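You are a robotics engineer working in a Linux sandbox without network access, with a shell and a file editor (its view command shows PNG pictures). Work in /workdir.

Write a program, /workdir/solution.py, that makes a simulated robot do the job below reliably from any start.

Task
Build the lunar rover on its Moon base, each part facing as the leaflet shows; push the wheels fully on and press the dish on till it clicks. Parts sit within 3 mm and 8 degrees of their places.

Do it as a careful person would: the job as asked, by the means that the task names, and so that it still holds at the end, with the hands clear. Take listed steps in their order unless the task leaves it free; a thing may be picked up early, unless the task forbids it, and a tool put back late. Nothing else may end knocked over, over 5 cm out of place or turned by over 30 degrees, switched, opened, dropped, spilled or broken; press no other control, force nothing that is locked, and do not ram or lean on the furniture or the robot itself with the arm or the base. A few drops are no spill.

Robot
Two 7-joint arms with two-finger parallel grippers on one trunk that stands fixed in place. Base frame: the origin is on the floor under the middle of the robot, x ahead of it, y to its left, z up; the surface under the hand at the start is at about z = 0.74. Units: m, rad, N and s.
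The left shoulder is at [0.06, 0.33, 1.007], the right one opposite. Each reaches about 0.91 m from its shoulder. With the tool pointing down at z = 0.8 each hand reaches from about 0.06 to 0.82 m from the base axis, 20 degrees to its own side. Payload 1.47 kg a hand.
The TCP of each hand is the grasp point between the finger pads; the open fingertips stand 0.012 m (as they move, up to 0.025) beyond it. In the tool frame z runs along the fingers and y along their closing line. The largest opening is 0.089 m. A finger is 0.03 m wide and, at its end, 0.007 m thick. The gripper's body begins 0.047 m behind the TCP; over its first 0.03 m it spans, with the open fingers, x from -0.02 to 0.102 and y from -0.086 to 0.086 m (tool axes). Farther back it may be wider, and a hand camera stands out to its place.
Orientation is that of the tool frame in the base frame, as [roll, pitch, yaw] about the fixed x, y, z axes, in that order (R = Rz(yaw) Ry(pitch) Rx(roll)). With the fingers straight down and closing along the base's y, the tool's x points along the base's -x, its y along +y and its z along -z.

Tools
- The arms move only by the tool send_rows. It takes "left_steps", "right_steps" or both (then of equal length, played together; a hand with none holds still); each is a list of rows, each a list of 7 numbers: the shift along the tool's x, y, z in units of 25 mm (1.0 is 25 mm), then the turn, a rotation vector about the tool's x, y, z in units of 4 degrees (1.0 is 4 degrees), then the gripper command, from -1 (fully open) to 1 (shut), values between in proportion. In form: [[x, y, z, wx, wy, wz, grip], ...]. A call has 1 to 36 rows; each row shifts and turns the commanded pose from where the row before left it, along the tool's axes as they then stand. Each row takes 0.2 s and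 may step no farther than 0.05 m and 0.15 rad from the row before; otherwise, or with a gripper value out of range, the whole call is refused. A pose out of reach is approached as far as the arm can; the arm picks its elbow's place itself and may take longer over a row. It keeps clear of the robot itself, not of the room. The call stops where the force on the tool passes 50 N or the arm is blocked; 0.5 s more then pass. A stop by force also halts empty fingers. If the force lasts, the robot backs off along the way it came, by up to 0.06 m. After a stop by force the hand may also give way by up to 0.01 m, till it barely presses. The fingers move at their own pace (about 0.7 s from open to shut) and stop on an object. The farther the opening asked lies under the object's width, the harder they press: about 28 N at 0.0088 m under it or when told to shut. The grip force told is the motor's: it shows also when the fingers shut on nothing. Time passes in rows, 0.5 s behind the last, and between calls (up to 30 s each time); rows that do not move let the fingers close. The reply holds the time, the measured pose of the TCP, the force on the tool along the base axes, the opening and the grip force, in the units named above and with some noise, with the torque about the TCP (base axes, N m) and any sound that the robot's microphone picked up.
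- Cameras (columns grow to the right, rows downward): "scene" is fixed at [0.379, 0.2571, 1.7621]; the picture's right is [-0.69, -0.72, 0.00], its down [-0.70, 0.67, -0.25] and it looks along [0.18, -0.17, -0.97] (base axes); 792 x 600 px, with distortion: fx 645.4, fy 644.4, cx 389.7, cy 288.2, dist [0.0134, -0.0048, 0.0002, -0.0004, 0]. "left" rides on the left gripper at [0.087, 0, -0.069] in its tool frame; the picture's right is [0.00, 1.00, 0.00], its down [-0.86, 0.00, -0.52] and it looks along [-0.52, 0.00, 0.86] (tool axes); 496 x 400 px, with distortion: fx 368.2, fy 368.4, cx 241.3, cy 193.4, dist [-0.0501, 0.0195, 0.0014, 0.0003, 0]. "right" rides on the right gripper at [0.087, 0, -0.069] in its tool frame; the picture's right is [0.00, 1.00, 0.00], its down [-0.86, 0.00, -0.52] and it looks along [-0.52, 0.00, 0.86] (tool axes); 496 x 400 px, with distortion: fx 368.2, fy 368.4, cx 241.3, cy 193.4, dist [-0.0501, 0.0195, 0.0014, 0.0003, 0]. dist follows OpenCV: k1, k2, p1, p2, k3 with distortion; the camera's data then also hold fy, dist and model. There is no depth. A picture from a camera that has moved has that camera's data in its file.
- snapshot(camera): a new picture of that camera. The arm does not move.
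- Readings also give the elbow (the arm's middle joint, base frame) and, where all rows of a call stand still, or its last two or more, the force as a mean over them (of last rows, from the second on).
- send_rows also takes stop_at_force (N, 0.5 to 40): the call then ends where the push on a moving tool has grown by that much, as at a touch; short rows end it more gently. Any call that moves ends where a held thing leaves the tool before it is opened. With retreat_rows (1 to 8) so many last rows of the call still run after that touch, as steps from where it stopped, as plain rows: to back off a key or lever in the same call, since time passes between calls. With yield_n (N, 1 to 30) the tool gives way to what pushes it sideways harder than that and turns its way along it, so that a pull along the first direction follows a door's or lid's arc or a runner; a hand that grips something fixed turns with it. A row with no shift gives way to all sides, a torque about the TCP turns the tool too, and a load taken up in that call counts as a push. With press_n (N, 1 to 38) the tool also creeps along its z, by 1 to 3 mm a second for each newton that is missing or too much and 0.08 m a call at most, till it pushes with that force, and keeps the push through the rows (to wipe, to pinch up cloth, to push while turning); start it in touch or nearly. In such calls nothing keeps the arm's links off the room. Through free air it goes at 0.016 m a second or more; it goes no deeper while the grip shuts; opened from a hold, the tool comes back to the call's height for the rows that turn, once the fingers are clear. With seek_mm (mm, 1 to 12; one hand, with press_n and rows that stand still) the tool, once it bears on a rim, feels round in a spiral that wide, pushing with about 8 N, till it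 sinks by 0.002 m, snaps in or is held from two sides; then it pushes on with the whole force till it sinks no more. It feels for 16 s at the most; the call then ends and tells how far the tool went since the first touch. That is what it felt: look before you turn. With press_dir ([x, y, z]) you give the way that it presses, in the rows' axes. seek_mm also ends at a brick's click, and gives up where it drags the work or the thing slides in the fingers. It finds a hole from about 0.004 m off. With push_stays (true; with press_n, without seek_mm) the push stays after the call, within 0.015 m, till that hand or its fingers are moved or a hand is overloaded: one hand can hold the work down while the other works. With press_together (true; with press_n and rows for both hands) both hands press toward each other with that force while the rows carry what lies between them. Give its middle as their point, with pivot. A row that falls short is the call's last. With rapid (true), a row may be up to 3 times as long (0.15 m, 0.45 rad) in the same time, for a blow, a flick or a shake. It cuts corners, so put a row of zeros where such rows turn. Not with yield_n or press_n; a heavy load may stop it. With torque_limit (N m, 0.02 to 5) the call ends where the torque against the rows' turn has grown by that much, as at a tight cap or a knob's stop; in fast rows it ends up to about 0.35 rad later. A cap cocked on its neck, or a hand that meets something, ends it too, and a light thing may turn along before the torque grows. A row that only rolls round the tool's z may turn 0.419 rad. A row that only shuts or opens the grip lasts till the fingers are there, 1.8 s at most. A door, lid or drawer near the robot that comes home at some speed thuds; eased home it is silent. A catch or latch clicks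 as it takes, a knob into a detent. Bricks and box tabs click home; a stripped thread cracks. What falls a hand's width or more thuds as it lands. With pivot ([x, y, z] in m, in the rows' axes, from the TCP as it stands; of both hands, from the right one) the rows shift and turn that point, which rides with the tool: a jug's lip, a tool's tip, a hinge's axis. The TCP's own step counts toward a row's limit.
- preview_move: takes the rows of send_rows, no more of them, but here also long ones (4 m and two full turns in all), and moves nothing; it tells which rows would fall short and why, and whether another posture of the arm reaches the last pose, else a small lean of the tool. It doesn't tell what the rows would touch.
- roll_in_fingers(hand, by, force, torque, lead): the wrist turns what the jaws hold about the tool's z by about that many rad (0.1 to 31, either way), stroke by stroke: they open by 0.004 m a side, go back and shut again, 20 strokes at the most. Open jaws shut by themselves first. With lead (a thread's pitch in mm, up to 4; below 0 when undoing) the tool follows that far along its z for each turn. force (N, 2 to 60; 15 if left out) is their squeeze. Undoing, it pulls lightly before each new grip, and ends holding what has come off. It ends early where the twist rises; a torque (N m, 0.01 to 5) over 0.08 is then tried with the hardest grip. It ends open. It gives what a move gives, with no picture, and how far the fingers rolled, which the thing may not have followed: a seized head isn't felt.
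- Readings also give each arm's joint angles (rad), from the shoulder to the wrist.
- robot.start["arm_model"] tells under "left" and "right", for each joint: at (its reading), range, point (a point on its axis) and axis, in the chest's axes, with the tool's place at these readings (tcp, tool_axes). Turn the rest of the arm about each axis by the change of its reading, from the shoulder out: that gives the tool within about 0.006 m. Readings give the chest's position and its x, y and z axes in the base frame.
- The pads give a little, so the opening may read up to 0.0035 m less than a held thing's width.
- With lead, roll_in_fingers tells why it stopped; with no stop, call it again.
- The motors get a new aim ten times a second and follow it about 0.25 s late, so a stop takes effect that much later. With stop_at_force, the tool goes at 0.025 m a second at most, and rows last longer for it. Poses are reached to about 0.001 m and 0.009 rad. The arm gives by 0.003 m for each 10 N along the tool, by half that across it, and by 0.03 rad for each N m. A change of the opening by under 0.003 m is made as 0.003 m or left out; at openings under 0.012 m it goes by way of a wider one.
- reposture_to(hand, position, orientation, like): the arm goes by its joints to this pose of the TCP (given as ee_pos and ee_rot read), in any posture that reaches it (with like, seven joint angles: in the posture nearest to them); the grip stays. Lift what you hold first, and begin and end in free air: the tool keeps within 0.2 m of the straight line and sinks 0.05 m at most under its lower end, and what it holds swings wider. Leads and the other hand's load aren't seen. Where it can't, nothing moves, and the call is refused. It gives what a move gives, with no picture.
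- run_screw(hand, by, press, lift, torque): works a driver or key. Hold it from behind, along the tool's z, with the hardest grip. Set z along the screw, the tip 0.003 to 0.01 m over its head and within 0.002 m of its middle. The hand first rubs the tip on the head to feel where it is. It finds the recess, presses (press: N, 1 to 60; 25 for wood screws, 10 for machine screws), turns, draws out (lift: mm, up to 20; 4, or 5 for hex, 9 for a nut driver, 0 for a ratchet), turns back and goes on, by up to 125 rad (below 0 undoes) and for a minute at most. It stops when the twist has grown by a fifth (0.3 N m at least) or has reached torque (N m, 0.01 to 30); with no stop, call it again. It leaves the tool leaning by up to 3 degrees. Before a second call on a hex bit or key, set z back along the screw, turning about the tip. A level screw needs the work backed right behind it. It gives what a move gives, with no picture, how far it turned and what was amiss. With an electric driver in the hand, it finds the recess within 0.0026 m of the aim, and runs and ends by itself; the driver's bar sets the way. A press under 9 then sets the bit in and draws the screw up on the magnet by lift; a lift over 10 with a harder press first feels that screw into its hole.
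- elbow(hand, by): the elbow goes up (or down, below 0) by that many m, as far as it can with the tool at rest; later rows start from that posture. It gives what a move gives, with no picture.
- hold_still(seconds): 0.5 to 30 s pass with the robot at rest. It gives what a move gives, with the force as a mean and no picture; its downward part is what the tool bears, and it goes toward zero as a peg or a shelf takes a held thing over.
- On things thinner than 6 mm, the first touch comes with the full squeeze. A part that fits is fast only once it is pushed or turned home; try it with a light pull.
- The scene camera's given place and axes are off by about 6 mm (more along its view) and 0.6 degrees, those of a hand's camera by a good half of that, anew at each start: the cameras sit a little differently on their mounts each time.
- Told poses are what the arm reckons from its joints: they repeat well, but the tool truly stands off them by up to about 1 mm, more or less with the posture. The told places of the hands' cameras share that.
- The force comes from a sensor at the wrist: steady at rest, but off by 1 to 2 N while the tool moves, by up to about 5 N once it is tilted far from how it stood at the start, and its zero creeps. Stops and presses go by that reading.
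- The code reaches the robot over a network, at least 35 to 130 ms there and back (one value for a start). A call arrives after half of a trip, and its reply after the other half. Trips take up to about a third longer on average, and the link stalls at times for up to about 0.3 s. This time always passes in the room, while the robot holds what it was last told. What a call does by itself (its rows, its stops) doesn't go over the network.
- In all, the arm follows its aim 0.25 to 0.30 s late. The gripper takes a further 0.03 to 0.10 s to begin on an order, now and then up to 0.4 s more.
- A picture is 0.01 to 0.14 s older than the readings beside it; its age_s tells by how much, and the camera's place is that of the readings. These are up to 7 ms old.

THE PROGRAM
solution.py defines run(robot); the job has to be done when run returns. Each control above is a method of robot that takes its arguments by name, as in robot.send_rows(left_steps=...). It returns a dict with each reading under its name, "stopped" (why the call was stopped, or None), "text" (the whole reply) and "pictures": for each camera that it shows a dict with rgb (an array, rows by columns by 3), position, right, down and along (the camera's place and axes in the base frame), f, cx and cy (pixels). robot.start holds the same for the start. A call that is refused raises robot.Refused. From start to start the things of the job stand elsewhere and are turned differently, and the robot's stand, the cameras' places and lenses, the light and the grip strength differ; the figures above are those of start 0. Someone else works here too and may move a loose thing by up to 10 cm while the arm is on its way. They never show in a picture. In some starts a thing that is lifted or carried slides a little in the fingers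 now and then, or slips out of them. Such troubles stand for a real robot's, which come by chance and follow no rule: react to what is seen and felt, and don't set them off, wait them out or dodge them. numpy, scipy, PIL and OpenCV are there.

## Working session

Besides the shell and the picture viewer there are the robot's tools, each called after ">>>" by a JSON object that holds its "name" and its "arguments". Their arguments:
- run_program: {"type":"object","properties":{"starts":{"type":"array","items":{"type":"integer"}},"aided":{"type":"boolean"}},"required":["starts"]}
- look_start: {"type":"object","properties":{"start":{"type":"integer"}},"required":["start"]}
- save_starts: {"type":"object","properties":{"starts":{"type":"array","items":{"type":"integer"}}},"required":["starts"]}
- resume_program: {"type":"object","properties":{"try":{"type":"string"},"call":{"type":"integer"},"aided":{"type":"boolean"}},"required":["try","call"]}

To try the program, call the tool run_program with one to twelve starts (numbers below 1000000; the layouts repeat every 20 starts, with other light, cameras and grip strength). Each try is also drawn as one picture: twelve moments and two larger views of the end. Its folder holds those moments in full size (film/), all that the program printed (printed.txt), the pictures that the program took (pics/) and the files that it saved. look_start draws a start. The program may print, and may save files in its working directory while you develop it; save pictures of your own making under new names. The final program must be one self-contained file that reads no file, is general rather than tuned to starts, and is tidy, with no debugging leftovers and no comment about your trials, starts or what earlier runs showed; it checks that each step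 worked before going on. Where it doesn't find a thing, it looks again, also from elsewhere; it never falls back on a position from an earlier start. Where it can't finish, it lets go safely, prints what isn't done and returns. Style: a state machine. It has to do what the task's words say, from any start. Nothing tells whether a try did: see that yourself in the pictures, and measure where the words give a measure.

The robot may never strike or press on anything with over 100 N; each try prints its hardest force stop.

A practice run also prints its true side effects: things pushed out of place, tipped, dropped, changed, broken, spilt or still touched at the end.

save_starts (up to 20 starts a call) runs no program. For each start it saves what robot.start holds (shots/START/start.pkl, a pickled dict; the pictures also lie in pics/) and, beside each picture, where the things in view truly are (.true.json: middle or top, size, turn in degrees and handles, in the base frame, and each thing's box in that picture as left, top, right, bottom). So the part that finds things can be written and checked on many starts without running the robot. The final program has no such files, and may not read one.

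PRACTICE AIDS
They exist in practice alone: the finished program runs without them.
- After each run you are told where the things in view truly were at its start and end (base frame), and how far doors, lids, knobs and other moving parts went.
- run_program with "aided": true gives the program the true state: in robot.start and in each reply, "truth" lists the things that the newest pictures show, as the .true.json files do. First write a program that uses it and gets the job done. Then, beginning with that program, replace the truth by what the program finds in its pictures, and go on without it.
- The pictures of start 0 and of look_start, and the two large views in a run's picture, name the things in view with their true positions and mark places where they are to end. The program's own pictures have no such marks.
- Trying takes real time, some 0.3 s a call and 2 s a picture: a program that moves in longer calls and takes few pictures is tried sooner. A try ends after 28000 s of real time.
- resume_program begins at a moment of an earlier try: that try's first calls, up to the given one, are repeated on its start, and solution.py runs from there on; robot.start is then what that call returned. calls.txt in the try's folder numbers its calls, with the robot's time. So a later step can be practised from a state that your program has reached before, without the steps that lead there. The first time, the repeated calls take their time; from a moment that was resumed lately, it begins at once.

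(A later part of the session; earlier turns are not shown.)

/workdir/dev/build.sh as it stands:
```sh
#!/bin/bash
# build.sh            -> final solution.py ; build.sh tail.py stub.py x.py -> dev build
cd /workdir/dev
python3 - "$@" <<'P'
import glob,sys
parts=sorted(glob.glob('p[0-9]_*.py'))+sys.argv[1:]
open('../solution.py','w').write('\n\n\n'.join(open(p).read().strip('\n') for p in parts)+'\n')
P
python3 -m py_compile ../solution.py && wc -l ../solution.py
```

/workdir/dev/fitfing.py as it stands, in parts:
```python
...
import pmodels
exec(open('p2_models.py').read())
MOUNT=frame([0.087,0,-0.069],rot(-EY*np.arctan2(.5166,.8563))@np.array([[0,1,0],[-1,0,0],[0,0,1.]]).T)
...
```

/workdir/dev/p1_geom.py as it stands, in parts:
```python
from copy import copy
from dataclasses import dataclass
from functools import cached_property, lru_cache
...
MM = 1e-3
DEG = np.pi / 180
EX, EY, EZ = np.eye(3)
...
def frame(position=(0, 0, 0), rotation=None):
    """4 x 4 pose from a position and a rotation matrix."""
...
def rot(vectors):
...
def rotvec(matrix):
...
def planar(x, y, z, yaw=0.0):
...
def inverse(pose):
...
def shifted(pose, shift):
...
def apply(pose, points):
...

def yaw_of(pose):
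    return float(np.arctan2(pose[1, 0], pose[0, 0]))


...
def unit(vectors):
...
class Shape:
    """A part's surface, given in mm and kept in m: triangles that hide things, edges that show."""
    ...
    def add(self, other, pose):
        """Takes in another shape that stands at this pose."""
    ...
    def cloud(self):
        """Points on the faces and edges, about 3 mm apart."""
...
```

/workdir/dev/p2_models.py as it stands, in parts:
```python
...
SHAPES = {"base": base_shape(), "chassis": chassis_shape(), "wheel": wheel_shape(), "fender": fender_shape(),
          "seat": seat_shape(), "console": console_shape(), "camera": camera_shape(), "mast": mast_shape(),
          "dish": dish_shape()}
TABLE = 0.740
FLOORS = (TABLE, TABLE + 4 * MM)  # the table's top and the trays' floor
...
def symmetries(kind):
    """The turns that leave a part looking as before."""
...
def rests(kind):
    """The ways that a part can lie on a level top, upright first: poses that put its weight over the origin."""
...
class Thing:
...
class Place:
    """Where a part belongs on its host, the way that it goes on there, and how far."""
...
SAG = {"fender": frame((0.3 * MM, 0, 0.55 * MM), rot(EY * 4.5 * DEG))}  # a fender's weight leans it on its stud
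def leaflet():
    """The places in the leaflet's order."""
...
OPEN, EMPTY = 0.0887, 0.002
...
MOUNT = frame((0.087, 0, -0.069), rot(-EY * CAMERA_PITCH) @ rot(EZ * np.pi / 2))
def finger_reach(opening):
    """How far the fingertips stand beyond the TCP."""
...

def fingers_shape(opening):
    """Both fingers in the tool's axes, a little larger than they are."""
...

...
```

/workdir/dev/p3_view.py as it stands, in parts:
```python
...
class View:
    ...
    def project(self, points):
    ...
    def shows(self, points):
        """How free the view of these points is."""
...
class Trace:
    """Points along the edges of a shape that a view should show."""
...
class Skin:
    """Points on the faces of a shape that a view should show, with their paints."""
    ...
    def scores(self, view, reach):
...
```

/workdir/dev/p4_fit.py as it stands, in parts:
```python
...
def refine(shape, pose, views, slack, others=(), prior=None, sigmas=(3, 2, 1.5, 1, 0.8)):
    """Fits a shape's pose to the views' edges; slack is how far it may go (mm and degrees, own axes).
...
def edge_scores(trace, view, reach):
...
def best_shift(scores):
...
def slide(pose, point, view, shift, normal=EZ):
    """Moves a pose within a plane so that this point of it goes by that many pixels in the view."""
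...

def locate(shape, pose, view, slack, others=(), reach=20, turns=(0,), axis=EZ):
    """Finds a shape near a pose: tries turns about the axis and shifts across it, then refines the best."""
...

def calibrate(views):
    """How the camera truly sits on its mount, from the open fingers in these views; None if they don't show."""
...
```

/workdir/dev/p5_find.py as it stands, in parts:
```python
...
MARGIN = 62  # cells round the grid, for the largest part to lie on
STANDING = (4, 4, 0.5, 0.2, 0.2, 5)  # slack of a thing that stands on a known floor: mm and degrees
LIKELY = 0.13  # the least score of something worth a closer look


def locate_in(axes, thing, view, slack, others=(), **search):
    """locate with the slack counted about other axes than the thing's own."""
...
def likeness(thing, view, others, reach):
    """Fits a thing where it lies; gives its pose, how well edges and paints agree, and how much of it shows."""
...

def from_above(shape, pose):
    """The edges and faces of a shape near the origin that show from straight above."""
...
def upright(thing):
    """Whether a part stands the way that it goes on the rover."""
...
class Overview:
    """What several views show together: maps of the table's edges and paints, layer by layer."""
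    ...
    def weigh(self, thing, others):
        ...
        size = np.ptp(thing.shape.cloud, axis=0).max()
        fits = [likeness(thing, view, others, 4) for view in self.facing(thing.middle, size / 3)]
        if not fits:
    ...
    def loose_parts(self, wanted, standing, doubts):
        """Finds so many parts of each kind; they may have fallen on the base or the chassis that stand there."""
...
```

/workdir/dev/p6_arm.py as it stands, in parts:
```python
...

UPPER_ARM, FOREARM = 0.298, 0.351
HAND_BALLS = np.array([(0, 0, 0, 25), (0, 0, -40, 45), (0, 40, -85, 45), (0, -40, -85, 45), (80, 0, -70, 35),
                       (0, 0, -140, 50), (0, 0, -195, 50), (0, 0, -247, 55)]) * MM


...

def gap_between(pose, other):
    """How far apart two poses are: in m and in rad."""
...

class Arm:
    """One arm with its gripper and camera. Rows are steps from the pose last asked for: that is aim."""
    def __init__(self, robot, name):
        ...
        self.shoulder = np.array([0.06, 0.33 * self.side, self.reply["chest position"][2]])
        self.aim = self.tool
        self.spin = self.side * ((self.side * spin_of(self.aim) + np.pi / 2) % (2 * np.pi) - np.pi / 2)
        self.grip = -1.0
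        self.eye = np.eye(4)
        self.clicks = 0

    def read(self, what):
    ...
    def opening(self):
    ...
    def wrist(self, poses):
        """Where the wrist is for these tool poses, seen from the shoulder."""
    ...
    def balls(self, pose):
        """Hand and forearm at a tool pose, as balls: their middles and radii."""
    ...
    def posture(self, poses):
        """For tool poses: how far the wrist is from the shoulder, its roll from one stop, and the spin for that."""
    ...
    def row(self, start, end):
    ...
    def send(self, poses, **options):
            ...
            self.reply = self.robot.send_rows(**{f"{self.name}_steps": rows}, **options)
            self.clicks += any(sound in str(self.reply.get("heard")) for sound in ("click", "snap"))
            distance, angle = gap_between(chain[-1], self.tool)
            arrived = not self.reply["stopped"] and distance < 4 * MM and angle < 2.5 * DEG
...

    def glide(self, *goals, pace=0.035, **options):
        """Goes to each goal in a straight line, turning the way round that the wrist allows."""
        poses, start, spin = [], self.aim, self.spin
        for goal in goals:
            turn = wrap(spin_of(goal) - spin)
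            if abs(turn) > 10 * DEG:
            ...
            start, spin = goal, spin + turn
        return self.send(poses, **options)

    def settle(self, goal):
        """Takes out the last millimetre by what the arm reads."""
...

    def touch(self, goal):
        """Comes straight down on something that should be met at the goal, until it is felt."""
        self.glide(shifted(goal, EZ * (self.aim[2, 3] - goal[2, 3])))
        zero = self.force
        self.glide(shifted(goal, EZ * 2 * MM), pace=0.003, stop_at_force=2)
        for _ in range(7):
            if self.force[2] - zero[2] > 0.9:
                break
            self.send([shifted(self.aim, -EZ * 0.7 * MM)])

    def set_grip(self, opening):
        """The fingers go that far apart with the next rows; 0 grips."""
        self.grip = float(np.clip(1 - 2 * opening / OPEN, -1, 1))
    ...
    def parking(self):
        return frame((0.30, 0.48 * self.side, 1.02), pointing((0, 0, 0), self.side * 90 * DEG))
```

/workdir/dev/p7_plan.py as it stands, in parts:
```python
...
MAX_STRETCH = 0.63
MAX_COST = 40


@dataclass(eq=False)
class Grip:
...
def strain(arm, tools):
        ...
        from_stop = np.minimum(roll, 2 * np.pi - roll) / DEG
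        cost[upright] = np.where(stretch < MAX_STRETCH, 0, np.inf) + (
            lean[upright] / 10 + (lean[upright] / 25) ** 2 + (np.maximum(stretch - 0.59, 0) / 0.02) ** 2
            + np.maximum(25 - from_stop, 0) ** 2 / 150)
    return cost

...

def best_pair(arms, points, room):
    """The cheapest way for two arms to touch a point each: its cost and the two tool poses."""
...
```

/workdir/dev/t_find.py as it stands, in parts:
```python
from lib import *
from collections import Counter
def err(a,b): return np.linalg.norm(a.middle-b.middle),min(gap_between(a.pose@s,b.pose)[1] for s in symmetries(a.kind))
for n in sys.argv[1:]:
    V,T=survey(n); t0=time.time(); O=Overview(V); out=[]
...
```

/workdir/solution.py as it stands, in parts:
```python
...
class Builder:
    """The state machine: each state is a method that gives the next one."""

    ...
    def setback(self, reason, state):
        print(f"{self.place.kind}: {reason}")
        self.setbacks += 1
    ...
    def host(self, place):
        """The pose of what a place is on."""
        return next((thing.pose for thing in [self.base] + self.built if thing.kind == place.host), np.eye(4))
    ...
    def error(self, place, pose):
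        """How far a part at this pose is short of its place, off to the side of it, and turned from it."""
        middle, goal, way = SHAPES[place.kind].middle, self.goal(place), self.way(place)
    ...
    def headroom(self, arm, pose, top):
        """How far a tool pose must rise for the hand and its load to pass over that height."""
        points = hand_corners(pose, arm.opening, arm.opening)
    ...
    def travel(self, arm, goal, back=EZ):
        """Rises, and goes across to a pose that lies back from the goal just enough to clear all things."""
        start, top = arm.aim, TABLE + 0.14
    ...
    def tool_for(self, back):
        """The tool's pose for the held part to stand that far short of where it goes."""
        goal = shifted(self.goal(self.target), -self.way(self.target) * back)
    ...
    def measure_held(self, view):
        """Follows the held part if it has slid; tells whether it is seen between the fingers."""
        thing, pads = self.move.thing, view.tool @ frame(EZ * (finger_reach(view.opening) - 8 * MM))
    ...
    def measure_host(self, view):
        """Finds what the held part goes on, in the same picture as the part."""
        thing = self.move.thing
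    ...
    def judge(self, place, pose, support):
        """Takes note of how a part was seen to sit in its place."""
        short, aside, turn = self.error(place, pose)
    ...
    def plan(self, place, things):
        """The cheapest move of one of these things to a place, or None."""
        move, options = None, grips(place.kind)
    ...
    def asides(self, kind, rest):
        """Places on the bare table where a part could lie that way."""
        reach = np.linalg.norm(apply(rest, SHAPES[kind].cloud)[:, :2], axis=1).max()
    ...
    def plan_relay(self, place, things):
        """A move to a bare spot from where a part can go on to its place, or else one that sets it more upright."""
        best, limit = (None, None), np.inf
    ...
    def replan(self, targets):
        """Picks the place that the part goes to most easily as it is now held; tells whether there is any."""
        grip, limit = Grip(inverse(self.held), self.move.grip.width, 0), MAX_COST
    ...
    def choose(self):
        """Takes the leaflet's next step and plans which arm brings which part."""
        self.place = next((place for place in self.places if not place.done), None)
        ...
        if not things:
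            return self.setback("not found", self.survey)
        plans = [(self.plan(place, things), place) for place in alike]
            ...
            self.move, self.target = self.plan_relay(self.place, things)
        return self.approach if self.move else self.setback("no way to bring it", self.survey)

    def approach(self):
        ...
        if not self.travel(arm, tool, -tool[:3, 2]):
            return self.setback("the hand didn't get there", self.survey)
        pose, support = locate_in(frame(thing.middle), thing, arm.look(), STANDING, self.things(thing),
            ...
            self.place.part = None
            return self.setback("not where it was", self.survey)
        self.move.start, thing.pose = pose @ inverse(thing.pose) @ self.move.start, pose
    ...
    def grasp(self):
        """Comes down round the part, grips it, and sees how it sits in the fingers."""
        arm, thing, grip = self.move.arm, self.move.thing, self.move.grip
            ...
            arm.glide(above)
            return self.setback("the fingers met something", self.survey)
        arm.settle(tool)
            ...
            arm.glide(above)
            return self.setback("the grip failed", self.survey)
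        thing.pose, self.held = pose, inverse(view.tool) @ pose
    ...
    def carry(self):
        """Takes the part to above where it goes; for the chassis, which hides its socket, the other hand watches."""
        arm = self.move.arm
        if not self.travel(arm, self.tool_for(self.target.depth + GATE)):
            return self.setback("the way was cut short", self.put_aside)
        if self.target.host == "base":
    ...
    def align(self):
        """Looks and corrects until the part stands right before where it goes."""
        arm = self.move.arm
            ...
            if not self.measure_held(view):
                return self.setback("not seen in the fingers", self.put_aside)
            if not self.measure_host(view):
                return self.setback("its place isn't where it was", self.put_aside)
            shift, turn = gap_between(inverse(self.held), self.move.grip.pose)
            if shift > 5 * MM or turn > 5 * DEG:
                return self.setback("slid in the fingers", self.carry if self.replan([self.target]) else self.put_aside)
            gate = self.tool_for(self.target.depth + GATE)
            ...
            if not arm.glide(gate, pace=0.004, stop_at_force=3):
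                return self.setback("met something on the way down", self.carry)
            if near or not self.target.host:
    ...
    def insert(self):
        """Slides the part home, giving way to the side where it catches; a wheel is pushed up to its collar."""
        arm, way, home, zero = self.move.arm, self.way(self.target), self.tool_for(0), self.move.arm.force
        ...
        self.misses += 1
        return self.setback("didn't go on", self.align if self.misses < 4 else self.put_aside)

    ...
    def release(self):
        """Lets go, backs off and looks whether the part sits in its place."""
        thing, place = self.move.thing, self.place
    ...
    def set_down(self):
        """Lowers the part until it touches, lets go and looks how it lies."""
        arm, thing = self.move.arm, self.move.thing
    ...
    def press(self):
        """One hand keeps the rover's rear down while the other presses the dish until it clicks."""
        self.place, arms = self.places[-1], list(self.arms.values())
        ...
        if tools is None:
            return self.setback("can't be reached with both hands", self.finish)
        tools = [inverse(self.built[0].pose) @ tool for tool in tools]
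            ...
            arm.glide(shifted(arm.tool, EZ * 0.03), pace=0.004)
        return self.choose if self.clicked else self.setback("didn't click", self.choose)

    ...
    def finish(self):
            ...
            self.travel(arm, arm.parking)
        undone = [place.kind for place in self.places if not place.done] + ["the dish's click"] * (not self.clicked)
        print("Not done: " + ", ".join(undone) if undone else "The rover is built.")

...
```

```bash
cd /workdir/dev; grep -h SNAP ../runs/014_*/printed.txt; python3 - <<'E'
import re
s=open('p1_geom.py').read()
s=s.replace("from copy import copy\n","from collections import Counter\nfrom copy import copy\n")
open('p1_geom.py','w').write(s)

s=open('p2_models.py').read()
s=s.replace("def fingers_shape(opening):","@lru_cache(16)\ndef fingers_shape(opening):")
open('p2_models.py','w').write(s)

s=open('p4_fit.py').read()
a=s.index('def locate('); b=s.index('def calibrate(')
s=s[:a]+'''def locate(shape, pose, view, slack, others=(), reach=20, turns=(0,), axis=EZ, depths=(0,), tries=1):
    """Finds a shape near a pose, and gives its pose and support.

    Tries turns about the axis, shifts across it and depths (mm) along the line of sight; refines the best.
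    """
    blockers, to_camera, trials = view.blockers(others), inverse(view.pose), []
    sight = unit(apply(pose, shape.middle) - view.pose[:3, 3])
    for angle, depth in product(turns, depths):
        turned = frame(pose[:3, 3] + depth * MM * (sight - sight @ axis * axis), rot(axis * angle * DEG) @ pose[:3, :3])
        trace = Trace(shape, to_camera @ turned, view, blockers, 4)
        if len(trace.points) >= 8:
            score, shift = best_shift(edge_scores(trace, view, reach))
            trials.append((score, slide(turned, apply(turned, trace.points.mean(0)), view, shift, axis)))
    starts = [pose] + [start for _, start in sorted(trials, key=lambda trial: -trial[0])[:tries]]
    return max((refine(shape, start, [view], slack, others) for start in starts), key=lambda fit: fit[1])


def locate_in(axes, thing, view, slack, others=(), **search):
    """locate with the slack and the turns counted about other axes than the thing's own."""
    offset = inverse(axes) @ thing.pose
    axes, support = locate(Shape().add(thing.shape, offset), axes, view, slack, others, **search)
    return axes @ offset, support


def painted(shape, pose, view, others=()):
    """How well a shape's paints agree with the view, and how much of the shape shows."""
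    skin = Skin(shape, inverse(view.pose) @ pose, view, view.blockers(others))
    return skin.scores(view, 0).item(), skin.shown


'''+s[b:]
open('p4_fit.py','w').write(s)

s=open('p5_find.py').read()
a=s.index('def locate_in('); b=s.index('def from_above(')
s=s[:a]+'''def likeness(thing, view, others, slack=STANDING, **search):
    """Fits a thing where it lies; gives its pose, how well edges and paints agree, and how much of it shows."""
    pose, support = locate_in(frame(thing.middle), thing, view, slack, others, **search)
    agreement, shown = painted(thing.shape, pose, view, others)
    return pose, support * (0.3 + 0.7 * agreement), shown


'''+s[b:]
s=s.replace("likeness(thing, view, others, 4)","likeness(thing, view, others, reach=4)")
s=s.replace("STANDING = (4, 4, 0.5, 0.2, 0.2, 5)","STANDING = (4, 4, 0.1, 0.1, 0.1, 5)")
open('p5_find.py','w').write(s)

s=open('p6_arm.py').read()
s=s.replace('''        self.aim = self.tool
        self.spin = self.side * (''','''        self.aim = self.home = self.tool
        self.spin = self.side * (''')
s=s.replace("        self.clicks = 0\n","        self.zero = np.zeros(3)  # what the wrist read before its last touch\n")
s=s.replace('''            self.clicks += any(sound in str(self.reply.get("heard")) for sound in ("click", "snap"))\n''','')
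s=s.replace('''    def glide(self, *goals, pace=0.035, **options):
        """Goes to each goal in a straight line, turning the way round that the wrist allows."""
        poses, start, spin = [], self.aim, self.spin
        for goal in goals:
''','''    def path(self, start, goals, pace=0.035):
        """Poses in straight lines through the goals, turning the way round that the wrist allows."""
        poses, spin = [], self.spin if start is self.aim else self.posture(start)[2]
        for goal in goals:
''').replace('''        return self.send(poses, **options)
''','''        return poses

    def glide(self, *goals, pace=0.035, **options):
        return self.send(self.path(self.aim, goals, pace), **options)

    def unwind(self):
        """Goes by the joints to the parking place, in the usual posture."""
        _, roll, spin = self.posture(self.parking)
        angles = Rotation.from_matrix(self.parking[:3, :3]).as_euler("xyz")
        self.reply = self.robot.reposture_to(hand=self.name, position=self.parking[:3, 3].tolist(),
                                             orientation=angles.tolist(),
                                             like=[float(roll - self.side * spin), 0, 0, 2.3, 0, 0.9, float(roll - np.pi)])
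        self.aim, self.spin = self.tool, spin
''')
a=s.index('    def touch('); b=s.index('    def set_grip(')
s=s[:a]+'''    def touch(self, goal):
        """Comes straight down on something that should be met at the goal; tells whether it is felt there."""
        self.glide(shifted(goal, EZ * (self.aim[2, 3] - goal[2, 3])))
        self.zero = self.force
        self.glide(shifted(goal, EZ * 2 * MM), pace=0.003, stop_at_force=2)
        for _ in range(9):
            if self.force[2] - self.zero[2] > 0.9:
                return self.tool[2, 3] - goal[2, 3] < 5 * MM
            self.send([shifted(self.aim, -EZ * 0.7 * MM)])
        return False

'''+s[b:]
s=s.replace("frame((0.30, 0.48 * self.side, 1.02)","frame((0.28, 0.50 * self.side, 1.02)")
s+='''

def push(arms, shifts, rows=1):
    """Shifts several hands at once; tells whether a click was heard."""
    steps = {f"{arm.name}_steps": [arm.row(arm.tool, shifted(arm.tool, shift / rows))] * rows
             for arm, shift in zip(arms, shifts)}
    reply = arms[0].robot.send_rows(**steps)
    for arm in arms:
        arm.reply = reply
        arm.aim = arm.tool
    return any(sound in str(reply.get("heard")) for sound in ("click", "snap"))


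def press_down(holder, presser):
    """Presses harder step by step until it clicks, the holder keeping the balance; tells whether it clicked."""
    arms, lowest, clicked = (holder, presser), presser.tool[2, 3] - 7 * MM, False
    for _ in range(50):
        hold, load = (arm.force - arm.zero for arm in arms)
        if clicked or load[2] > MAX_PRESS or presser.tool[2, 3] < lowest:
            break
        steps = np.clip((0.6 * load[2] + 3.5 - hold[2]) * GIVE, -0.5 * MM, MM), 0.7 * MM * (hold[2] > 0.5 * load[2])
        clicked = push(arms, [force * (1, 1, 0) * GIVE / 4 - EZ * step for force, step in zip((hold, load), steps)])
    push(arms, [EZ * (arm.force - arm.zero)[2] * GIVE for arm in arms], rows=8)
    push(arms, [EZ * 0.024] * 2, rows=8)
    return clicked
'''
s=s.replace("UPPER_ARM, FOREARM = 0.298, 0.351\n","UPPER_ARM, FOREARM = 0.298, 0.351\nGIVE = 0.3 * MM  # how far the arm gives for each newton\nMAX_PRESS = 39  # N\n")
open('p6_arm.py','w').write(s)

s=open('p7_plan.py').read()
s=s.replace('''        cost[upright] = np.where(stretch < MAX_STRETCH, 0, np.inf) + (
            lean[upright] / 10 + (lean[upright] / 25) ** 2 + (np.maximum(stretch - 0.59, 0) / 0.02) ** 2
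            + np.maximum(25 - from_stop, 0) ** 2 / 150)
''','''        radius = np.linalg.norm(arm.wrist(tools[upright])[:, :2], axis=1)
        nearest = (tools[upright, 0] @ np.c_[HAND_BALLS[:, :3], np.ones(len(HAND_BALLS))].T).min(1)
        cost[upright] = np.where((stretch < MAX_STRETCH) & (radius > 0.17) & (from_stop > 7), 0, np.inf) + (
            lean[upright] / 10 + (lean[upright] / 25) ** 2 + (np.maximum(stretch - 0.59, 0) / 0.02) ** 2
            + (np.maximum(0.26 - radius, 0) / 0.02) ** 2 + (np.maximum(0.27 - nearest, 0) / 0.015) ** 2
            + np.maximum(25 - from_stop, 0) ** 2 / 150)
''')
a=s.index('def best_pair(')
s=s[:a]+'''def passes(arm, goal, others, gap):
    """Whether an arm keeps that gap to the other arm's balls all the way from its parking place to a goal."""
    return all(separation(arm.balls(pose), others) > gap for pose in arm.path(arm.parking, [goal]))


def best_pair(arms, points, room):
    """The cheapest way for two arms to touch a point each, one after the other: its cost and the tool poses."""
    options = [[(cost, tool, arm.balls(tool)) for cost, tool in touches(arm, point, room)]
               for arm, point in zip(arms, points)]
    pairs = [(one[0] + other[0] + (max(0, 0.07 - separation(one[2], other[2])) / 0.012) ** 2, one, other)
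             for one, other in product(*options)]
    for cost, one, other in sorted(pairs, key=lambda pair: pair[0])[:1500]:
        if separation(one[2], other[2]) > HAND_GAP and passes(arms[1], shifted(other[1], EZ * 0.03), one[2], HAND_GAP):
            return cost, (one[1], other[1])
    return np.inf, None


def lookout(arm, target, distance, slant, room, others=None, roll=0):
    """The easiest tool pose for a look at a target, clear of the other arm's balls; None if there is none."""
    options = list(product(np.arange(15, 350, 10) * DEG, (0, 6, 12)))
    tools = np.array([arm.viewpoint(target, distance, turn, (slant - less) * DEG) for turn, less in options])
    costs = strain(arm, tools) + [abs(turn - roll) + less / 3 for turn, less in options]
    for k in np.argsort(costs):
        if costs[k] < np.inf and not room.overhang(tools[k]) and (not others or passes(arm, tools[k], others, 0.06)):
            return tools[k]
    return None
'''
s=s.replace("MAX_COST = 40\n","MAX_COST = 40\nHAND_GAP = 0.04  # the least room between the two arms\n")
open('p7_plan.py','w').write(s)
E
cat > p8_build.py <<'E'
# ---------------------------------------------------------------- the job

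SURVEY = {"left": ((0.44, 0.12, 5), (0.66, 0.14, 24), (0.66, 0.40, 22), (0.44, 0.42, 5)),  # x, y and slant
          "right": ((0.44, -0.05, 5), (0.66, -0.06, 24), (0.66, -0.29, 22), (0.44, -0.31, 5))}
IN_HAND = (3, 0.3, 3, 0.7, 5, 0.7)  # slack of a part between the fingers, in the tool's axes
ANY_WAY = (3, 3, 3, 6, 6, 6)  # and of one that may lie askew
SEEN = 0.3  # the least support of something that is there
GATE = 2.5 * MM  # how far before its stud, axle or socket a part is lined up
REAR_BOX, DISH_KNOB = np.array([7, 78, 51.6]) * MM, np.array([0, 0, 32.6]) * MM
MAX_SETBACKS, MAX_MOVES = 10, 50


class Builder:
    """The state machine: each state is a method that gives the next one."""

    def __init__(self, robot):
        self.robot = robot
        self.arms = [Arm(robot, name) for name in ("left", "right")]
        self.places = leaflet()
        self.base = Thing("base", frame(EZ * TABLE))
        self.loose, self.doubts, self.spots, self.extent = [], [], [], None
        self.place = self.places[0]  # the leaflet's step in hand
        self.move = self.target = None  # the move in hand, and where it goes: that step's place or a bare spot
        self.held = None  # the pose of the held part in the tool's axes
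        self.calibrated = set()
        self.surveys = self.moves = self.setbacks = self.misses = 0
        self.clicked = self.inspected = False

    def run(self):
        state = self.survey
        while state:
            try:
                state = state()
            except self.robot.Refused as refusal:
                again = self.survey if self.held is None else self.put_aside
                state = None if state == self.finish else self.setback(f"refused: {refusal}", again)

    def setback(self, reason, state):
        print(f"{self.place.kind}: {reason}")
        self.setbacks += 1
        if self.setbacks <= MAX_SETBACKS:
            return state
        return self.put_aside if self.held is not None and self.setbacks <= MAX_SETBACKS + 2 else self.finish

    # ------------------------------------------------------------ what is known

    @property
    def built(self):
        return [place.part for place in self.places if place.part]

    def things(self, but=None):
        return [thing for thing in [self.base] + self.built + self.loose if thing is not but]

    def room(self, but=None):
        return Room(self.things(but), self.extent)

    def host(self, place):
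        """The pose of what a place is on."""
        return next((thing.pose for thing in [self.base] + self.built if thing.kind == place.host), np.eye(4))

    def goal(self, place):
        return self.host(place) @ place.pose

    def seat(self, place):
        """The pose in which a part comes to rest in its place."""
        return self.goal(place) @ SAG.get(place.kind, np.eye(4))

    def way(self, place):
        return self.host(place)[:3, :3] @ place.way

    def error(self, place, pose):
        """How far a part at this pose is short of its place, off to the side of it, and turned from it."""
        middle, goal, way = SHAPES[place.kind].middle, self.goal(place), self.way(place)
        shift = apply(self.seat(place), middle) - apply(pose, middle)
        turn = rotvec(inverse(goal) @ pose @ min(symmetries(place.kind), key=lambda s: gap_between(goal, pose @ s)[1]))
        if len(symmetries(place.kind)) > 1:
            turn = np.cross(turn, place.way)
        return shift @ way, np.linalg.norm(np.cross(shift, way)), np.linalg.norm(turn)

    def rover(self, kinds):
        """The parts of these kinds that are in their places, as one shape in the base's axes; and the others."""
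        parts = [place.part for place in self.places if place.done] + [self.base]
        parts, shape = [part for part in parts if part.kind in kinds], Shape()
        for part in parts:
            shape.add(part.shape, inverse(self.base.pose) @ part.pose)
        return shape, [thing for thing in self.things() if thing not in parts]

    def move_rover(self, pose):
        change = planar(*pose[:2, 3], TABLE, yaw_of(pose)) @ inverse(self.base.pose)
        for thing in [self.base] + self.built:
            thing.pose = change @ thing.pose

    def forget(self, place):
        """A part isn't in its place, and so neither is what was on it."""
        place.part, place.done = None, False
        self.clicked &= place.kind != "dish"
        for other in self.places:
            if other.host == place.kind:
                self.forget(other)

    def other(self, arm):
        return next(item for item in self.arms if item is not arm)

    # ------------------------------------------------------------ getting about

    def load(self, arm):
        return self.move.thing if self.held is not None and arm is self.move.arm else None

    def headroom(self, arm, pose, top):
        """How far a tool pose must rise for the hand and its load to pass over that height."""
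        points = hand_corners(pose, arm.opening, arm.opening)
        if self.load(arm):
            points = np.r_[points, apply(pose @ self.held, self.move.thing.shape.cloud)]
        return max(0.0, top + 0.02 - points[:, 2].min())

    def cross(self, arm, goal, back):
        """Rises, and goes across to a pose that lies back from the goal just enough to clear all things."""
        if self.extent is None:
            return arm.glide(goal)
        room, start = self.room(self.load(arm)), arm.aim
        top = room.top_along(start[:3, 3], goal[:3, 3], 0.13)
        ends = [shifted(start, EZ * self.headroom(arm, start, top)),
                shifted(goal, back / back[2] * self.headroom(arm, goal, top))]
        overhangs = [room.overhang(pose) for pose in arm.path(arm.aim, ends)]
        lift = min(2 * (max(overhangs) - max(overhangs[0], overhangs[-1])), 0.06)
        return arm.glide(*(shifted(end, EZ * lift) for end in ends), ends[1])

    def travel(self, arm, goal, back=EZ):
        """cross, and once more by way of a fresh posture if the arm's joints didn't allow it."""
        if self.cross(arm, goal, back):
            return True
        if arm.reply["stopped"]:
            return False
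        arm.glide(shifted(arm.aim, EZ * max(0.0, arm.parking[2, 3] - arm.aim[2, 3])))
        arm.unwind()
        return self.cross(arm, goal, back)

    def make_way(self, arm):
        """Parks the other arm; tells whether it is out of the way."""
        other = self.other(arm)
        return gap_between(other.aim, other.parking)[0] < 0.02 or self.travel(other, other.parking)

    def look_from(self, arm, tool):
        self.make_way(arm)
        arm.set_grip(OPEN)
        self.travel(arm, tool)
        return arm.look()

    def tool_for(self, back):
        """The tool's pose for the held part to stand that far short of where it goes."""
        goal = shifted(self.goal(self.target), -self.way(self.target) * back)
        planned = self.move.end @ self.move.grip.pose
        return min(goal @ symmetries(self.target.kind) @ inverse(self.held),
                   key=lambda tool: gap_between(tool, planned)[1])

    def let_go(self):
        """Opens a little, backs off, opens wide and looks."""
        arm, thing = self.move.arm, self.move.thing
        thing.pose, self.held = arm.tool @ self.held, None
        arm.spread(min(arm.opening + 2 * RELEASE + MM, OPEN))
        top = Room(self.things() + [thing], self.extent).top_along(arm.aim[:3, 3], arm.aim[:3, 3], 0.07)
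        back = max(0.05, (self.headroom(arm, arm.aim, top) - 0.015) / -arm.aim[2, 2])
        arm.glide(arm.aim @ frame(-EZ * back), pace=0.01)
        arm.spread(OPEN)
        return arm.look()

    # ------------------------------------------------------------ measuring

    def find_rover(self, view, slack, others=()):
        """The base's pose by the chassis and the parts on its studs; None if they don't show there."""
        body, rest = self.rover(("chassis", "fender", "seat", "console", "camera"))
        rest = [thing for thing in rest if thing in self.built] + list(others)
        pose, support = locate(body, self.base.pose, view, slack, rest, reach=36, turns=(-3, -1.5, 0, 1.5, 3), tries=2)
        plausible = gap_between(pose, self.base.pose)[0] < 3 * MM or painted(body, pose, view, rest)[0] > 0.7
        return pose if support > SEEN and plausible else None

    def measure_rover(self, view, others=()):
        pose = self.find_rover(view, STANDING, others)
        if pose is not None:
            self.move_rover(pose)
        return pose is not None

    def measure_held(self, view):
        """Follows the held part if it has slid; tells whether it is seen between the fingers."""
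        thing, pads = self.move.thing, view.tool @ frame(EZ * (finger_reach(view.opening) - 8 * MM))
        thing.pose = view.tool @ self.held
        if view.opening < EMPTY:
            return False
        pose, support = locate_in(pads, thing, view, IN_HAND, reach=45, turns=range(-36, 37, 4), axis=pads[:3, 1],
                                  depths=range(-12, 13, 4), tries=3)
        pose = nearest_like(thing.kind, pose, thing.pose)
        moved = np.linalg.norm(view.project(apply(pose, thing.shape.cloud)) - view.project(thing.cloud), axis=1)
        if support > SEEN and moved.mean() > 2:
            thing.pose, self.held = pose, inverse(view.tool) @ pose
        return support > SEEN

    def measure_host(self, view):
        """Finds what the held part goes on, in the same picture as the part."""
        thing = self.move.thing
        if self.target.host == "base":
            view = self.other(self.move.arm).look()
            seen, support = locate(thing.shape, thing.pose, view, (4, 4, 0.1, 0.1, 0.1, 1), reach=8)
            pose, backing = locate(self.base.shape, self.base.pose, view, STANDING, [Thing(thing.kind, seen)])
            if min(support, backing) > SEEN:
                self.move_rover(thing.pose @ inverse(seen) @ pose)
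            return min(support, backing) > SEEN
        if self.target.host and not self.measure_rover(view, [thing]):
            return False
        if self.target.host == "mast":
            mast = self.built[-1]
            mast.pose = locate(mast.shape, mast.pose, view, (0.4, 0.4, 0.3, 1.5, 1.5, 1), [thing], reach=6)[0]
        return True

    def judge(self, place, pose, support):
        """Takes note of how a part was seen to sit in its place."""
        short, aside, turn = self.error(place, pose)
        place.done = support > SEEN and np.hypot(short, aside) < 2.5 * MM and turn < 7.5 * DEG
        place.part.pose = pose if support > SEEN and not place.done else self.seat(place)

    # ------------------------------------------------------------ planning

    def site(self, arm, place, options, but):
        watch = self.base.middle if place.host else None
        return Site(arm, place.kind, [self.goal(place)], self.room(but), RELEASE, options, watch)

    def plan(self, place, things, limit=MAX_COST):
        """The cheapest move of one of these things to a place, or None."""
        move, options = None, grips(place.kind)
        for arm in self.arms:
            target = self.site(arm, place, options, place.part)
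            for thing in things:
                source = Site(arm, thing.kind, [thing.pose], self.room(thing), SPREAD, options)
                move = best_move(arm, thing, source, target, move.cost if move else limit) or move
        return move

    def asides(self, kind, rest):
        """Places on the bare table where a part could lie that way."""
        reach = np.linalg.norm(apply(rest, SHAPES[kind].cloud)[:, :2], axis=1).max()
        room, spots = self.room(self.move.thing if self.held is not None else None), []
        for spot in self.spots:
            if (len(spots) < 4 and all(np.linalg.norm(spot - other) > 0.07 for other in spots)
                    and np.linalg.norm(room.cloud[:, :2] - spot[:2], axis=1).min() > reach + 0.01):
                spots.append(spot)
        yaws = (0, 90) if kind == "wheel" else range(0, 360, 90)
        return [Place(kind, None, planar(*spot, yaw * DEG) @ rest, -EZ, 0.015) for spot in spots for yaw in yaws]

    def plan_relay(self, place, things):
        """A move to a bare spot from where a part can go on to its place, or else one that sets it more upright."""
        best, limit = (None, None), np.inf
        for rest in rests(place.kind):
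            for aside in self.asides(place.kind, rest):
                move = self.plan(aside, things, min(limit, MAX_COST))
                if move:
                    onward = self.plan(place, [Thing(place.kind, aside.pose)])
                    righted = rest[2, 2] - move.thing.pose[2, 2]
                    cost = move.cost + (onward.cost if onward else 200 - 50 * righted if righted > 0.3 else np.inf)
                    if cost < limit:
                        best, limit = (move, aside), cost
            if limit < 100:
                break
        return best

    def replan(self, targets):
        """Picks the place that the part goes to most easily as it is now held; tells whether there is any."""
        grip, limit = Grip(inverse(self.held), self.move.grip.width, 0), MAX_COST
        for target in targets:
            cost, end = self.site(self.move.arm, target, [grip], self.move.thing).best(0, limit)
            if end is not None:
                limit, self.target, self.move.grip, self.move.end = cost, target, grip, end
        return limit < MAX_COST

    # ------------------------------------------------------------ states

    def survey(self):
        """Looks over the whole table, from other places each time, and lists what lies there."""
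        views, shift = [], self.surveys % 3
        self.surveys += 1
        for arm in self.arms:
            own = [self.look_from(arm, arm.viewpoint((x, y + 0.05 * shift * arm.side, TABLE), 0.42, 25 * DEG,
                                                     (slant + 4 * shift) * DEG)) for x, y, slant in SURVEY[arm.name]]
            eye = None if arm.name in self.calibrated else calibrate(own)
            if eye is not None:
                arm.eye = eye
                self.calibrated.add(arm.name)
            for view in own:
                view.eye = arm.eye
            views += own
        overview = Overview(views)
        model = Thing("base", np.eye(4), self.rover(SHAPES)[0])
        found = overview.search([model], [(TABLE, np.ones_like(overview.table))], 1, [], [])
        if not found:
            return self.setback("the base isn't found", self.survey)
        self.move_rover(found[0].pose)
        wanted = Counter(place.kind for place in self.places if not place.part)
        self.loose = overview.loose_parts(wanted, [self.base] + self.built, self.doubts)
        self.spots = overview.spots()
        if self.extent is None:
            self.extent = np.concatenate([thing.cloud for thing in self.things()])
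        return self.choose

    def choose(self):
        """Takes the leaflet's next step and plans which arm brings which part."""
        self.place = next((place for place in self.places if not place.done), self.places[-1])
        self.moves += 1
        if self.moves > MAX_MOVES or self.setbacks > MAX_SETBACKS:
            return self.finish
        if self.place.done:
            return self.press if not self.clicked else self.finish if self.inspected else self.inspect
        alike = [place for place in self.places if place.kind == self.place.kind and not place.done]
        things = [thing for thing in self.loose if thing.kind == self.place.kind]
        askew = [place for place in alike if place.part]
        if askew:
            alike, things = askew[:1], [askew[0].part]
        if not things:
            return self.setback("not found", self.survey)
        plans = [(self.plan(place, things), place) for place in alike]
        self.move, self.place = max(plans, key=lambda plan: plan[0].cost if plan[0] else -1)
        self.target, self.misses, self.inspected = self.place, 0, False
        if not self.move:
            self.move, self.target = self.plan_relay(self.place, things)
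        if not self.move:
            self.doubts += things
            return self.setback("no way to bring it", self.inspect if askew else self.survey)
        return self.approach

    def approach(self):
        """Goes over the part and looks whether it lies as thought."""
        arm, thing = self.move.arm, self.move.thing
        tool = self.move.start @ self.move.grip.pose
        arm.set_grip(OPEN)
        if not (self.make_way(arm) and self.travel(arm, tool, -tool[:3, 2])):
            return self.setback("the hand didn't get there", self.survey)
        pose, score = closer_look(thing, arm.look(), self.things(thing))
        if score < SURE[thing.kind]:
            self.doubts.append(thing)
            if thing is self.place.part:
                self.forget(self.place)
            return self.setback("not where it was", self.survey)
        shift, turn = gap_between(thing.pose, pose)
        self.move.start, thing.pose = pose @ inverse(thing.pose) @ self.move.start, pose
        return self.grasp if shift < 0.008 and turn < 10 * DEG else self.choose

    def grasp(self):
        """Comes down round the part, grips it, and sees how it sits in the fingers."""
        arm, thing, grip = self.move.arm, self.move.thing, self.move.grip
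        tool = self.move.start @ grip.pose
        above = shifted(tool, -tool[:3, 2] * (arm.aim[2, 3] - tool[2, 3]) / -tool[2, 2])
        arm.set_grip(grip.opening(SPREAD))
        arm.glide(above, above, above)
        if not arm.glide(tool, pace=0.005, stop_at_force=4):
            arm.glide(above)
            return self.setback("the fingers met something", self.survey)
        arm.settle(tool)
        arm.spread(0)
        view = arm.look()
        thing.pose = shifted(self.move.start, view.tool[:3, 1] * (view.tool[:3, 1] @ (view.tool - tool)[:3, 3]))
        pose, support = locate_in(frame(thing.middle), thing, view, (3, 3, 0.1, 0.1, 0.1, 3), reach=8)
        if support < SEEN or not -3.5 * MM < view.opening - grip.width < 2 * MM:
            arm.spread(grip.opening(SPREAD))
            arm.glide(above)
            self.doubts.append(thing)
            return self.setback("the grip failed", self.survey if thing in self.loose else self.inspect)
        thing.pose, self.held = pose, inverse(view.tool) @ pose
        if thing in self.loose:
            self.loose.remove(thing)
            return self.carry
        self.forget(self.place)
        short, aside, turn = self.error(self.place, pose)
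        on_its_way = self.target is self.place and short < self.place.depth and aside < 3 * MM and turn < 20 * DEG
        return self.insert if on_its_way else self.carry

    def carry(self):
        """Takes the part to above where it goes; for the chassis, which hides its socket, the other hand watches."""
        arm, watcher = self.move.arm, self.other(self.move.arm)
        self.make_way(arm)
        if not self.travel(arm, self.tool_for(self.target.depth + GATE)):
            return self.setback("the way was cut short", self.put_aside)
        if self.target.host == "base":
            tool = lookout(watcher, self.base.middle, 0.40, 45, self.room(), arm.balls(arm.aim))
            if tool is None or not self.travel(watcher, tool):
                return self.setback("the other hand can't watch", self.put_aside)
        return self.align

    def align(self):
        """Looks and corrects until the part stands right before where it goes."""
        arm = self.move.arm
        for _ in range(5):
            view = arm.look()
            if not self.measure_held(view):
                return self.setback("not seen in the fingers", self.put_aside)
            if not self.measure_host(view):
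                return self.setback("its place isn't where it was", self.put_aside)
            shift, turn = gap_between(inverse(self.held), self.move.grip.pose)
            if shift > 5 * MM or turn > 5 * DEG:
                return self.setback("slid in the fingers", self.carry if self.replan([self.target]) else self.put_aside)
            gate = self.tool_for(self.target.depth + GATE)
            near = gap_between(gate, arm.tool)[0] < 2 * MM
            if not near:
                arm.glide(shifted(gate, EZ * max(0.0, arm.aim[2, 3] - gate[2, 3])))
            if not arm.glide(gate, pace=0.004, stop_at_force=3):
                return self.setback("met something on the way down", self.carry)
            if near or not self.target.host:
                break
        arm.settle(gate)
        return self.insert if self.target.host else self.set_down

    def insert(self):
        """Slides the part home, giving way to the side where it catches; a wheel is pushed up to its collar."""
        arm, way, depth, zero = self.move.arm, self.way(self.target), self.target.depth, self.move.arm.force
        seated, beyond = (2.5, 3.5 * MM) if self.target.kind == "wheel" else (1.2, -0.6 * MM)
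        sight = (arm.aim @ MOUNT)[:3, 2]
        dither = unit(sight - sight @ way * way) * (0, 1.5, -1.5)[self.misses % 3] * MM
        home = shifted(self.tool_for(0), dither)
        arm.glide(shifted(arm.aim, dither), shifted(home, -way * 0.5 * MM), pace=0.001, stop_at_force=2.5)
        nearest, stalls = np.inf, 0
        while stalls < 7 and arm.opening > EMPTY:
            short, force = way @ (home - arm.tool)[:3, 3], arm.force - zero
            resistance = -way @ force
            if short < -beyond or (short < min(0.3 * depth, 2.5 * MM + stalls * MM) and resistance > seated):
                return self.release
            nearest, stalls = (short, 0) if short < nearest - 0.7 * MM else (nearest, stalls + 1)
            ahead = 0 if resistance > 3.5 else 2 if resistance < 1 and 4 * MM < short < depth - 4 * MM else 0.8
            aside = force + resistance * way
            arm.send([shifted(arm.aim, (way * ahead + aside * 0.5 / max(1.0, np.linalg.norm(aside))) * MM)])
        arm.glide(shifted(arm.aim, -way * (depth + GATE - way @ (home - arm.tool)[:3, 3])), pace=0.003)
        self.misses += 1
        return self.setback("didn't go on", self.align if self.misses < 4 else self.put_aside)

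    def release(self):
        """Lets go, backs off and looks whether the part sits in its place."""
        thing, place = self.move.thing, self.place
        view = self.let_go()
        if place.host != "base":
            self.measure_rover(view, [thing])
        fit = locate(thing.shape, self.seat(place), view, (2, 2, 2, 3, 3, 3), self.things(), reach=20)
        place.part = thing
        self.judge(place, *fit)
        if not place.done:
            return self.setback("doesn't seem to sit right", self.inspect)
        self.setbacks = 0
        return self.choose

    def put_aside(self):
        """Takes a part that can't go on as it is held back to where it lay, or to a bare spot."""
        arm, kind = self.move.arm, self.move.thing.kind
        self.misses += 1
        if arm.opening < EMPTY:
            self.held = None
            return self.survey
        self.make_way(arm)
        choices = [self.asides(kind, rest) for rest in rests(kind)]
        if Thing(kind, self.move.start).cloud[:, 2].min() < FLOORS[1] + 2 * MM:
            choices.insert(0, [Place(kind, None, self.move.start, -EZ, 0.015)])
        if any(self.replan(targets) for targets in choices):
            self.travel(arm, self.tool_for(self.target.depth + GATE))
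        else:
            self.travel(arm, shifted(arm.aim, (self.move.start - arm.aim @ self.held)[:3, 3]))
        return self.set_down

    def set_down(self):
        """Lowers the part until it touches, lets go and looks how it lies."""
        arm, thing = self.move.arm, self.move.thing
        drop = apply(arm.tool @ self.held, thing.shape.cloud)[:, 2].min() - TABLE
        arm.glide(shifted(arm.aim, -EZ * (drop + 2 * MM)), pace=0.002, stop_at_force=2)
        view = self.let_go()
        if self.misses:
            return self.survey
        thing.pose = shifted(thing.pose, EZ * (TABLE - thing.cloud[:, 2].min()))
        thing.pose, score = closer_look(thing, view, self.things())
        self.loose.append(thing)
        return self.choose if score > SURE[thing.kind] else self.survey

    def press(self):
        """One hand keeps the rover's rear down while the other presses the dish until it clicks."""
        chassis = self.built[0]
        points = [apply(chassis.pose, REAR_BOX), apply(self.built[-1].pose, DISH_KNOB)]
        _, tools, arms = min(((*best_pair(arms, points, self.room()), arms) for arms in (self.arms, self.arms[::-1])),
                             key=lambda option: option[0])
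        if tools is None or not self.make_way(arms[0]):
            return self.setback("can't be reached with both hands", self.finish)
        ready = True
        for arm, tool in zip(arms, inverse(chassis.pose) @ tools):
            arm.set_grip(0)
            ready = (ready and self.travel(arm, chassis.pose @ tool) and self.measure_rover(arm.look())
                     and arm.touch(chassis.pose @ tool))
        self.clicked, self.inspected = ready and press_down(*arms), False
        for arm in arms[::-1]:
            self.travel(arm, arm.parking)
        return self.inspect if self.clicked else self.setback("didn't click", self.inspect if ready else self.survey)

    def inspect(self):
        """Looks at the rover from two sides and judges every part on it afresh."""
        views = []
        for arm in self.arms:
            tool = lookout(arm, self.base.middle + EZ * 0.04, 0.3, 42, self.room(), roll=70 * DEG)
            view = self.look_from(arm, arm.home if tool is None else tool)
            if self.places[0].done:
                pose = self.find_rover(view, (4, 4, 1, 1, 1, 3))
            else:
                pose, support = locate(self.base.shape, self.base.pose, view, STANDING, self.built)
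                pose = pose if support > SEEN else None
            if pose is not None:
                view.tool = self.base.pose @ inverse(pose) @ view.tool
                views.append(view)
        if not views:
            if not self.places[0].done:
                self.forget(self.places[0])
            return self.setback("the rover isn't where it was", self.survey)
        for place in self.places:
            if place.part and not (place.done and place.host == "base"):
                pose, support, shown = seen_in_place(Thing(place.kind, self.seat(place)), views, self.things(place.part))
                if shown > 0.2:
                    self.judge(place, pose, support)
                    if support <= SEEN:
                        self.forget(place)
        self.inspected = True
        missing = Counter(place.kind for place in self.places if not place.part)
        return self.survey if missing - Counter(thing.kind for thing in self.loose) else self.choose

    def finish(self):
        """Tells what is left undone and takes the hands clear."""
        undone = [place.kind for place in self.places if not place.done] + ["the dish's click"] * (not self.clicked)
        print("Not done: " + ", ".join(undone) if undone else "The rover is built.")
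        if self.held is not None:
            self.set_down()
        self.make_way(self.arms[0])
        for arm in self.arms:
            self.travel(arm, arm.home)


def run(robot):
    Builder(robot).run()
E
cat >> p5_find.py <<'E'


def nearest_like(kind, pose, other):
    """Of the poses in which a part looks the same, the one turned least from another."""
    return min(pose @ symmetries(kind), key=lambda like: gap_between(like, other)[1])


def half_turn(thing):
    about = frame(thing.middle)
    return Thing(thing.kind, about @ planar(0, 0, 0, np.pi) @ inverse(about) @ thing.pose)


def closer_look(thing, view, others):
    """The pose and score of a part from near by; it may also lie the other way round, or leaning."""
    search = {"reach": 30, "turns": (-6, -3, 0, 3, 6)}
    pose, score, _ = likeness(thing, view, others, **search)
    for option, slack, margin in ((half_turn(thing), STANDING, 1.15), (Thing(thing.kind, pose), ANY_WAY, 1.3)):
        other, better, _ = likeness(option, view, others, slack, **search)
        if better > margin * score:
            pose, score = other, better
    return nearest_like(thing.kind, pose, thing.pose), score


def seen_in_place(thing, views, others):
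    """Fits a part near its place to the views: its pose, its support, and how much of it shows at best."""
    starts = [thing.pose] + [locate(thing.shape, thing.pose, view, ANY_WAY, others)[0] for view in views]
    fits = [refine(thing.shape, start, views, (2, 2, 2, 3, 3, 3), others) for start in starts]
    if thing.kind == "console":
        fits.append(refine(thing.shape, half_turn(thing).pose, views, (2, 2, 2, 3, 3, 3), others))
    pose, support = max(fits, key=lambda fit: fit[1] * (1.1 if fit is fits[0] else 1.0))
    return pose, support, max(painted(thing.shape, thing.pose, view, others)[1] for view in views)
E
python3 - <<'E'
s=open('/workdir/dev/p8_build.py').read()
s=s.replace("ANY_WAY = (3, 3, 3, 6, 6, 6)  # and of one that may lie askew\n","")
open('/workdir/dev/p8_build.py','w').write(s)
s=open('/workdir/dev/p5_find.py').read()
s=s.replace("LIKELY = 0.13","ANY_WAY = (3, 3, 3, 6, 6, 6)  # and of one that may lie askew\nSURE = dict.fromkeys(SHAPES, 0.25) | {\"mast\": 0.15}  # the least score of a part from near by\nLIKELY = 0.13")
open('/workdir/dev/p5_find.py','w').write(s)
s=open('/workdir/dev/p6_arm.py').read()
a=s.index('def gap_between('); b=s.index('class Arm:')
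g=s[a:b]; open('/workdir/dev/p6_arm.py','w').write(s[:a]+s[b:])
s=open('/workdir/dev/p1_geom.py').read()
open('/workdir/dev/p1_geom.py','w').write(s.replace('def yaw_of(',g+'def yaw_of('))
E
./build.sh
```

```text
SNAP 2.7@61.4 ['24.6@60.9', '25.8@60.9', '26.4@59.7snap']
SNAP 2.6@62.7 ['14.1@62.5', '15.6@62.4', '15.8@61.2snap']
1898 ../solution.py
```

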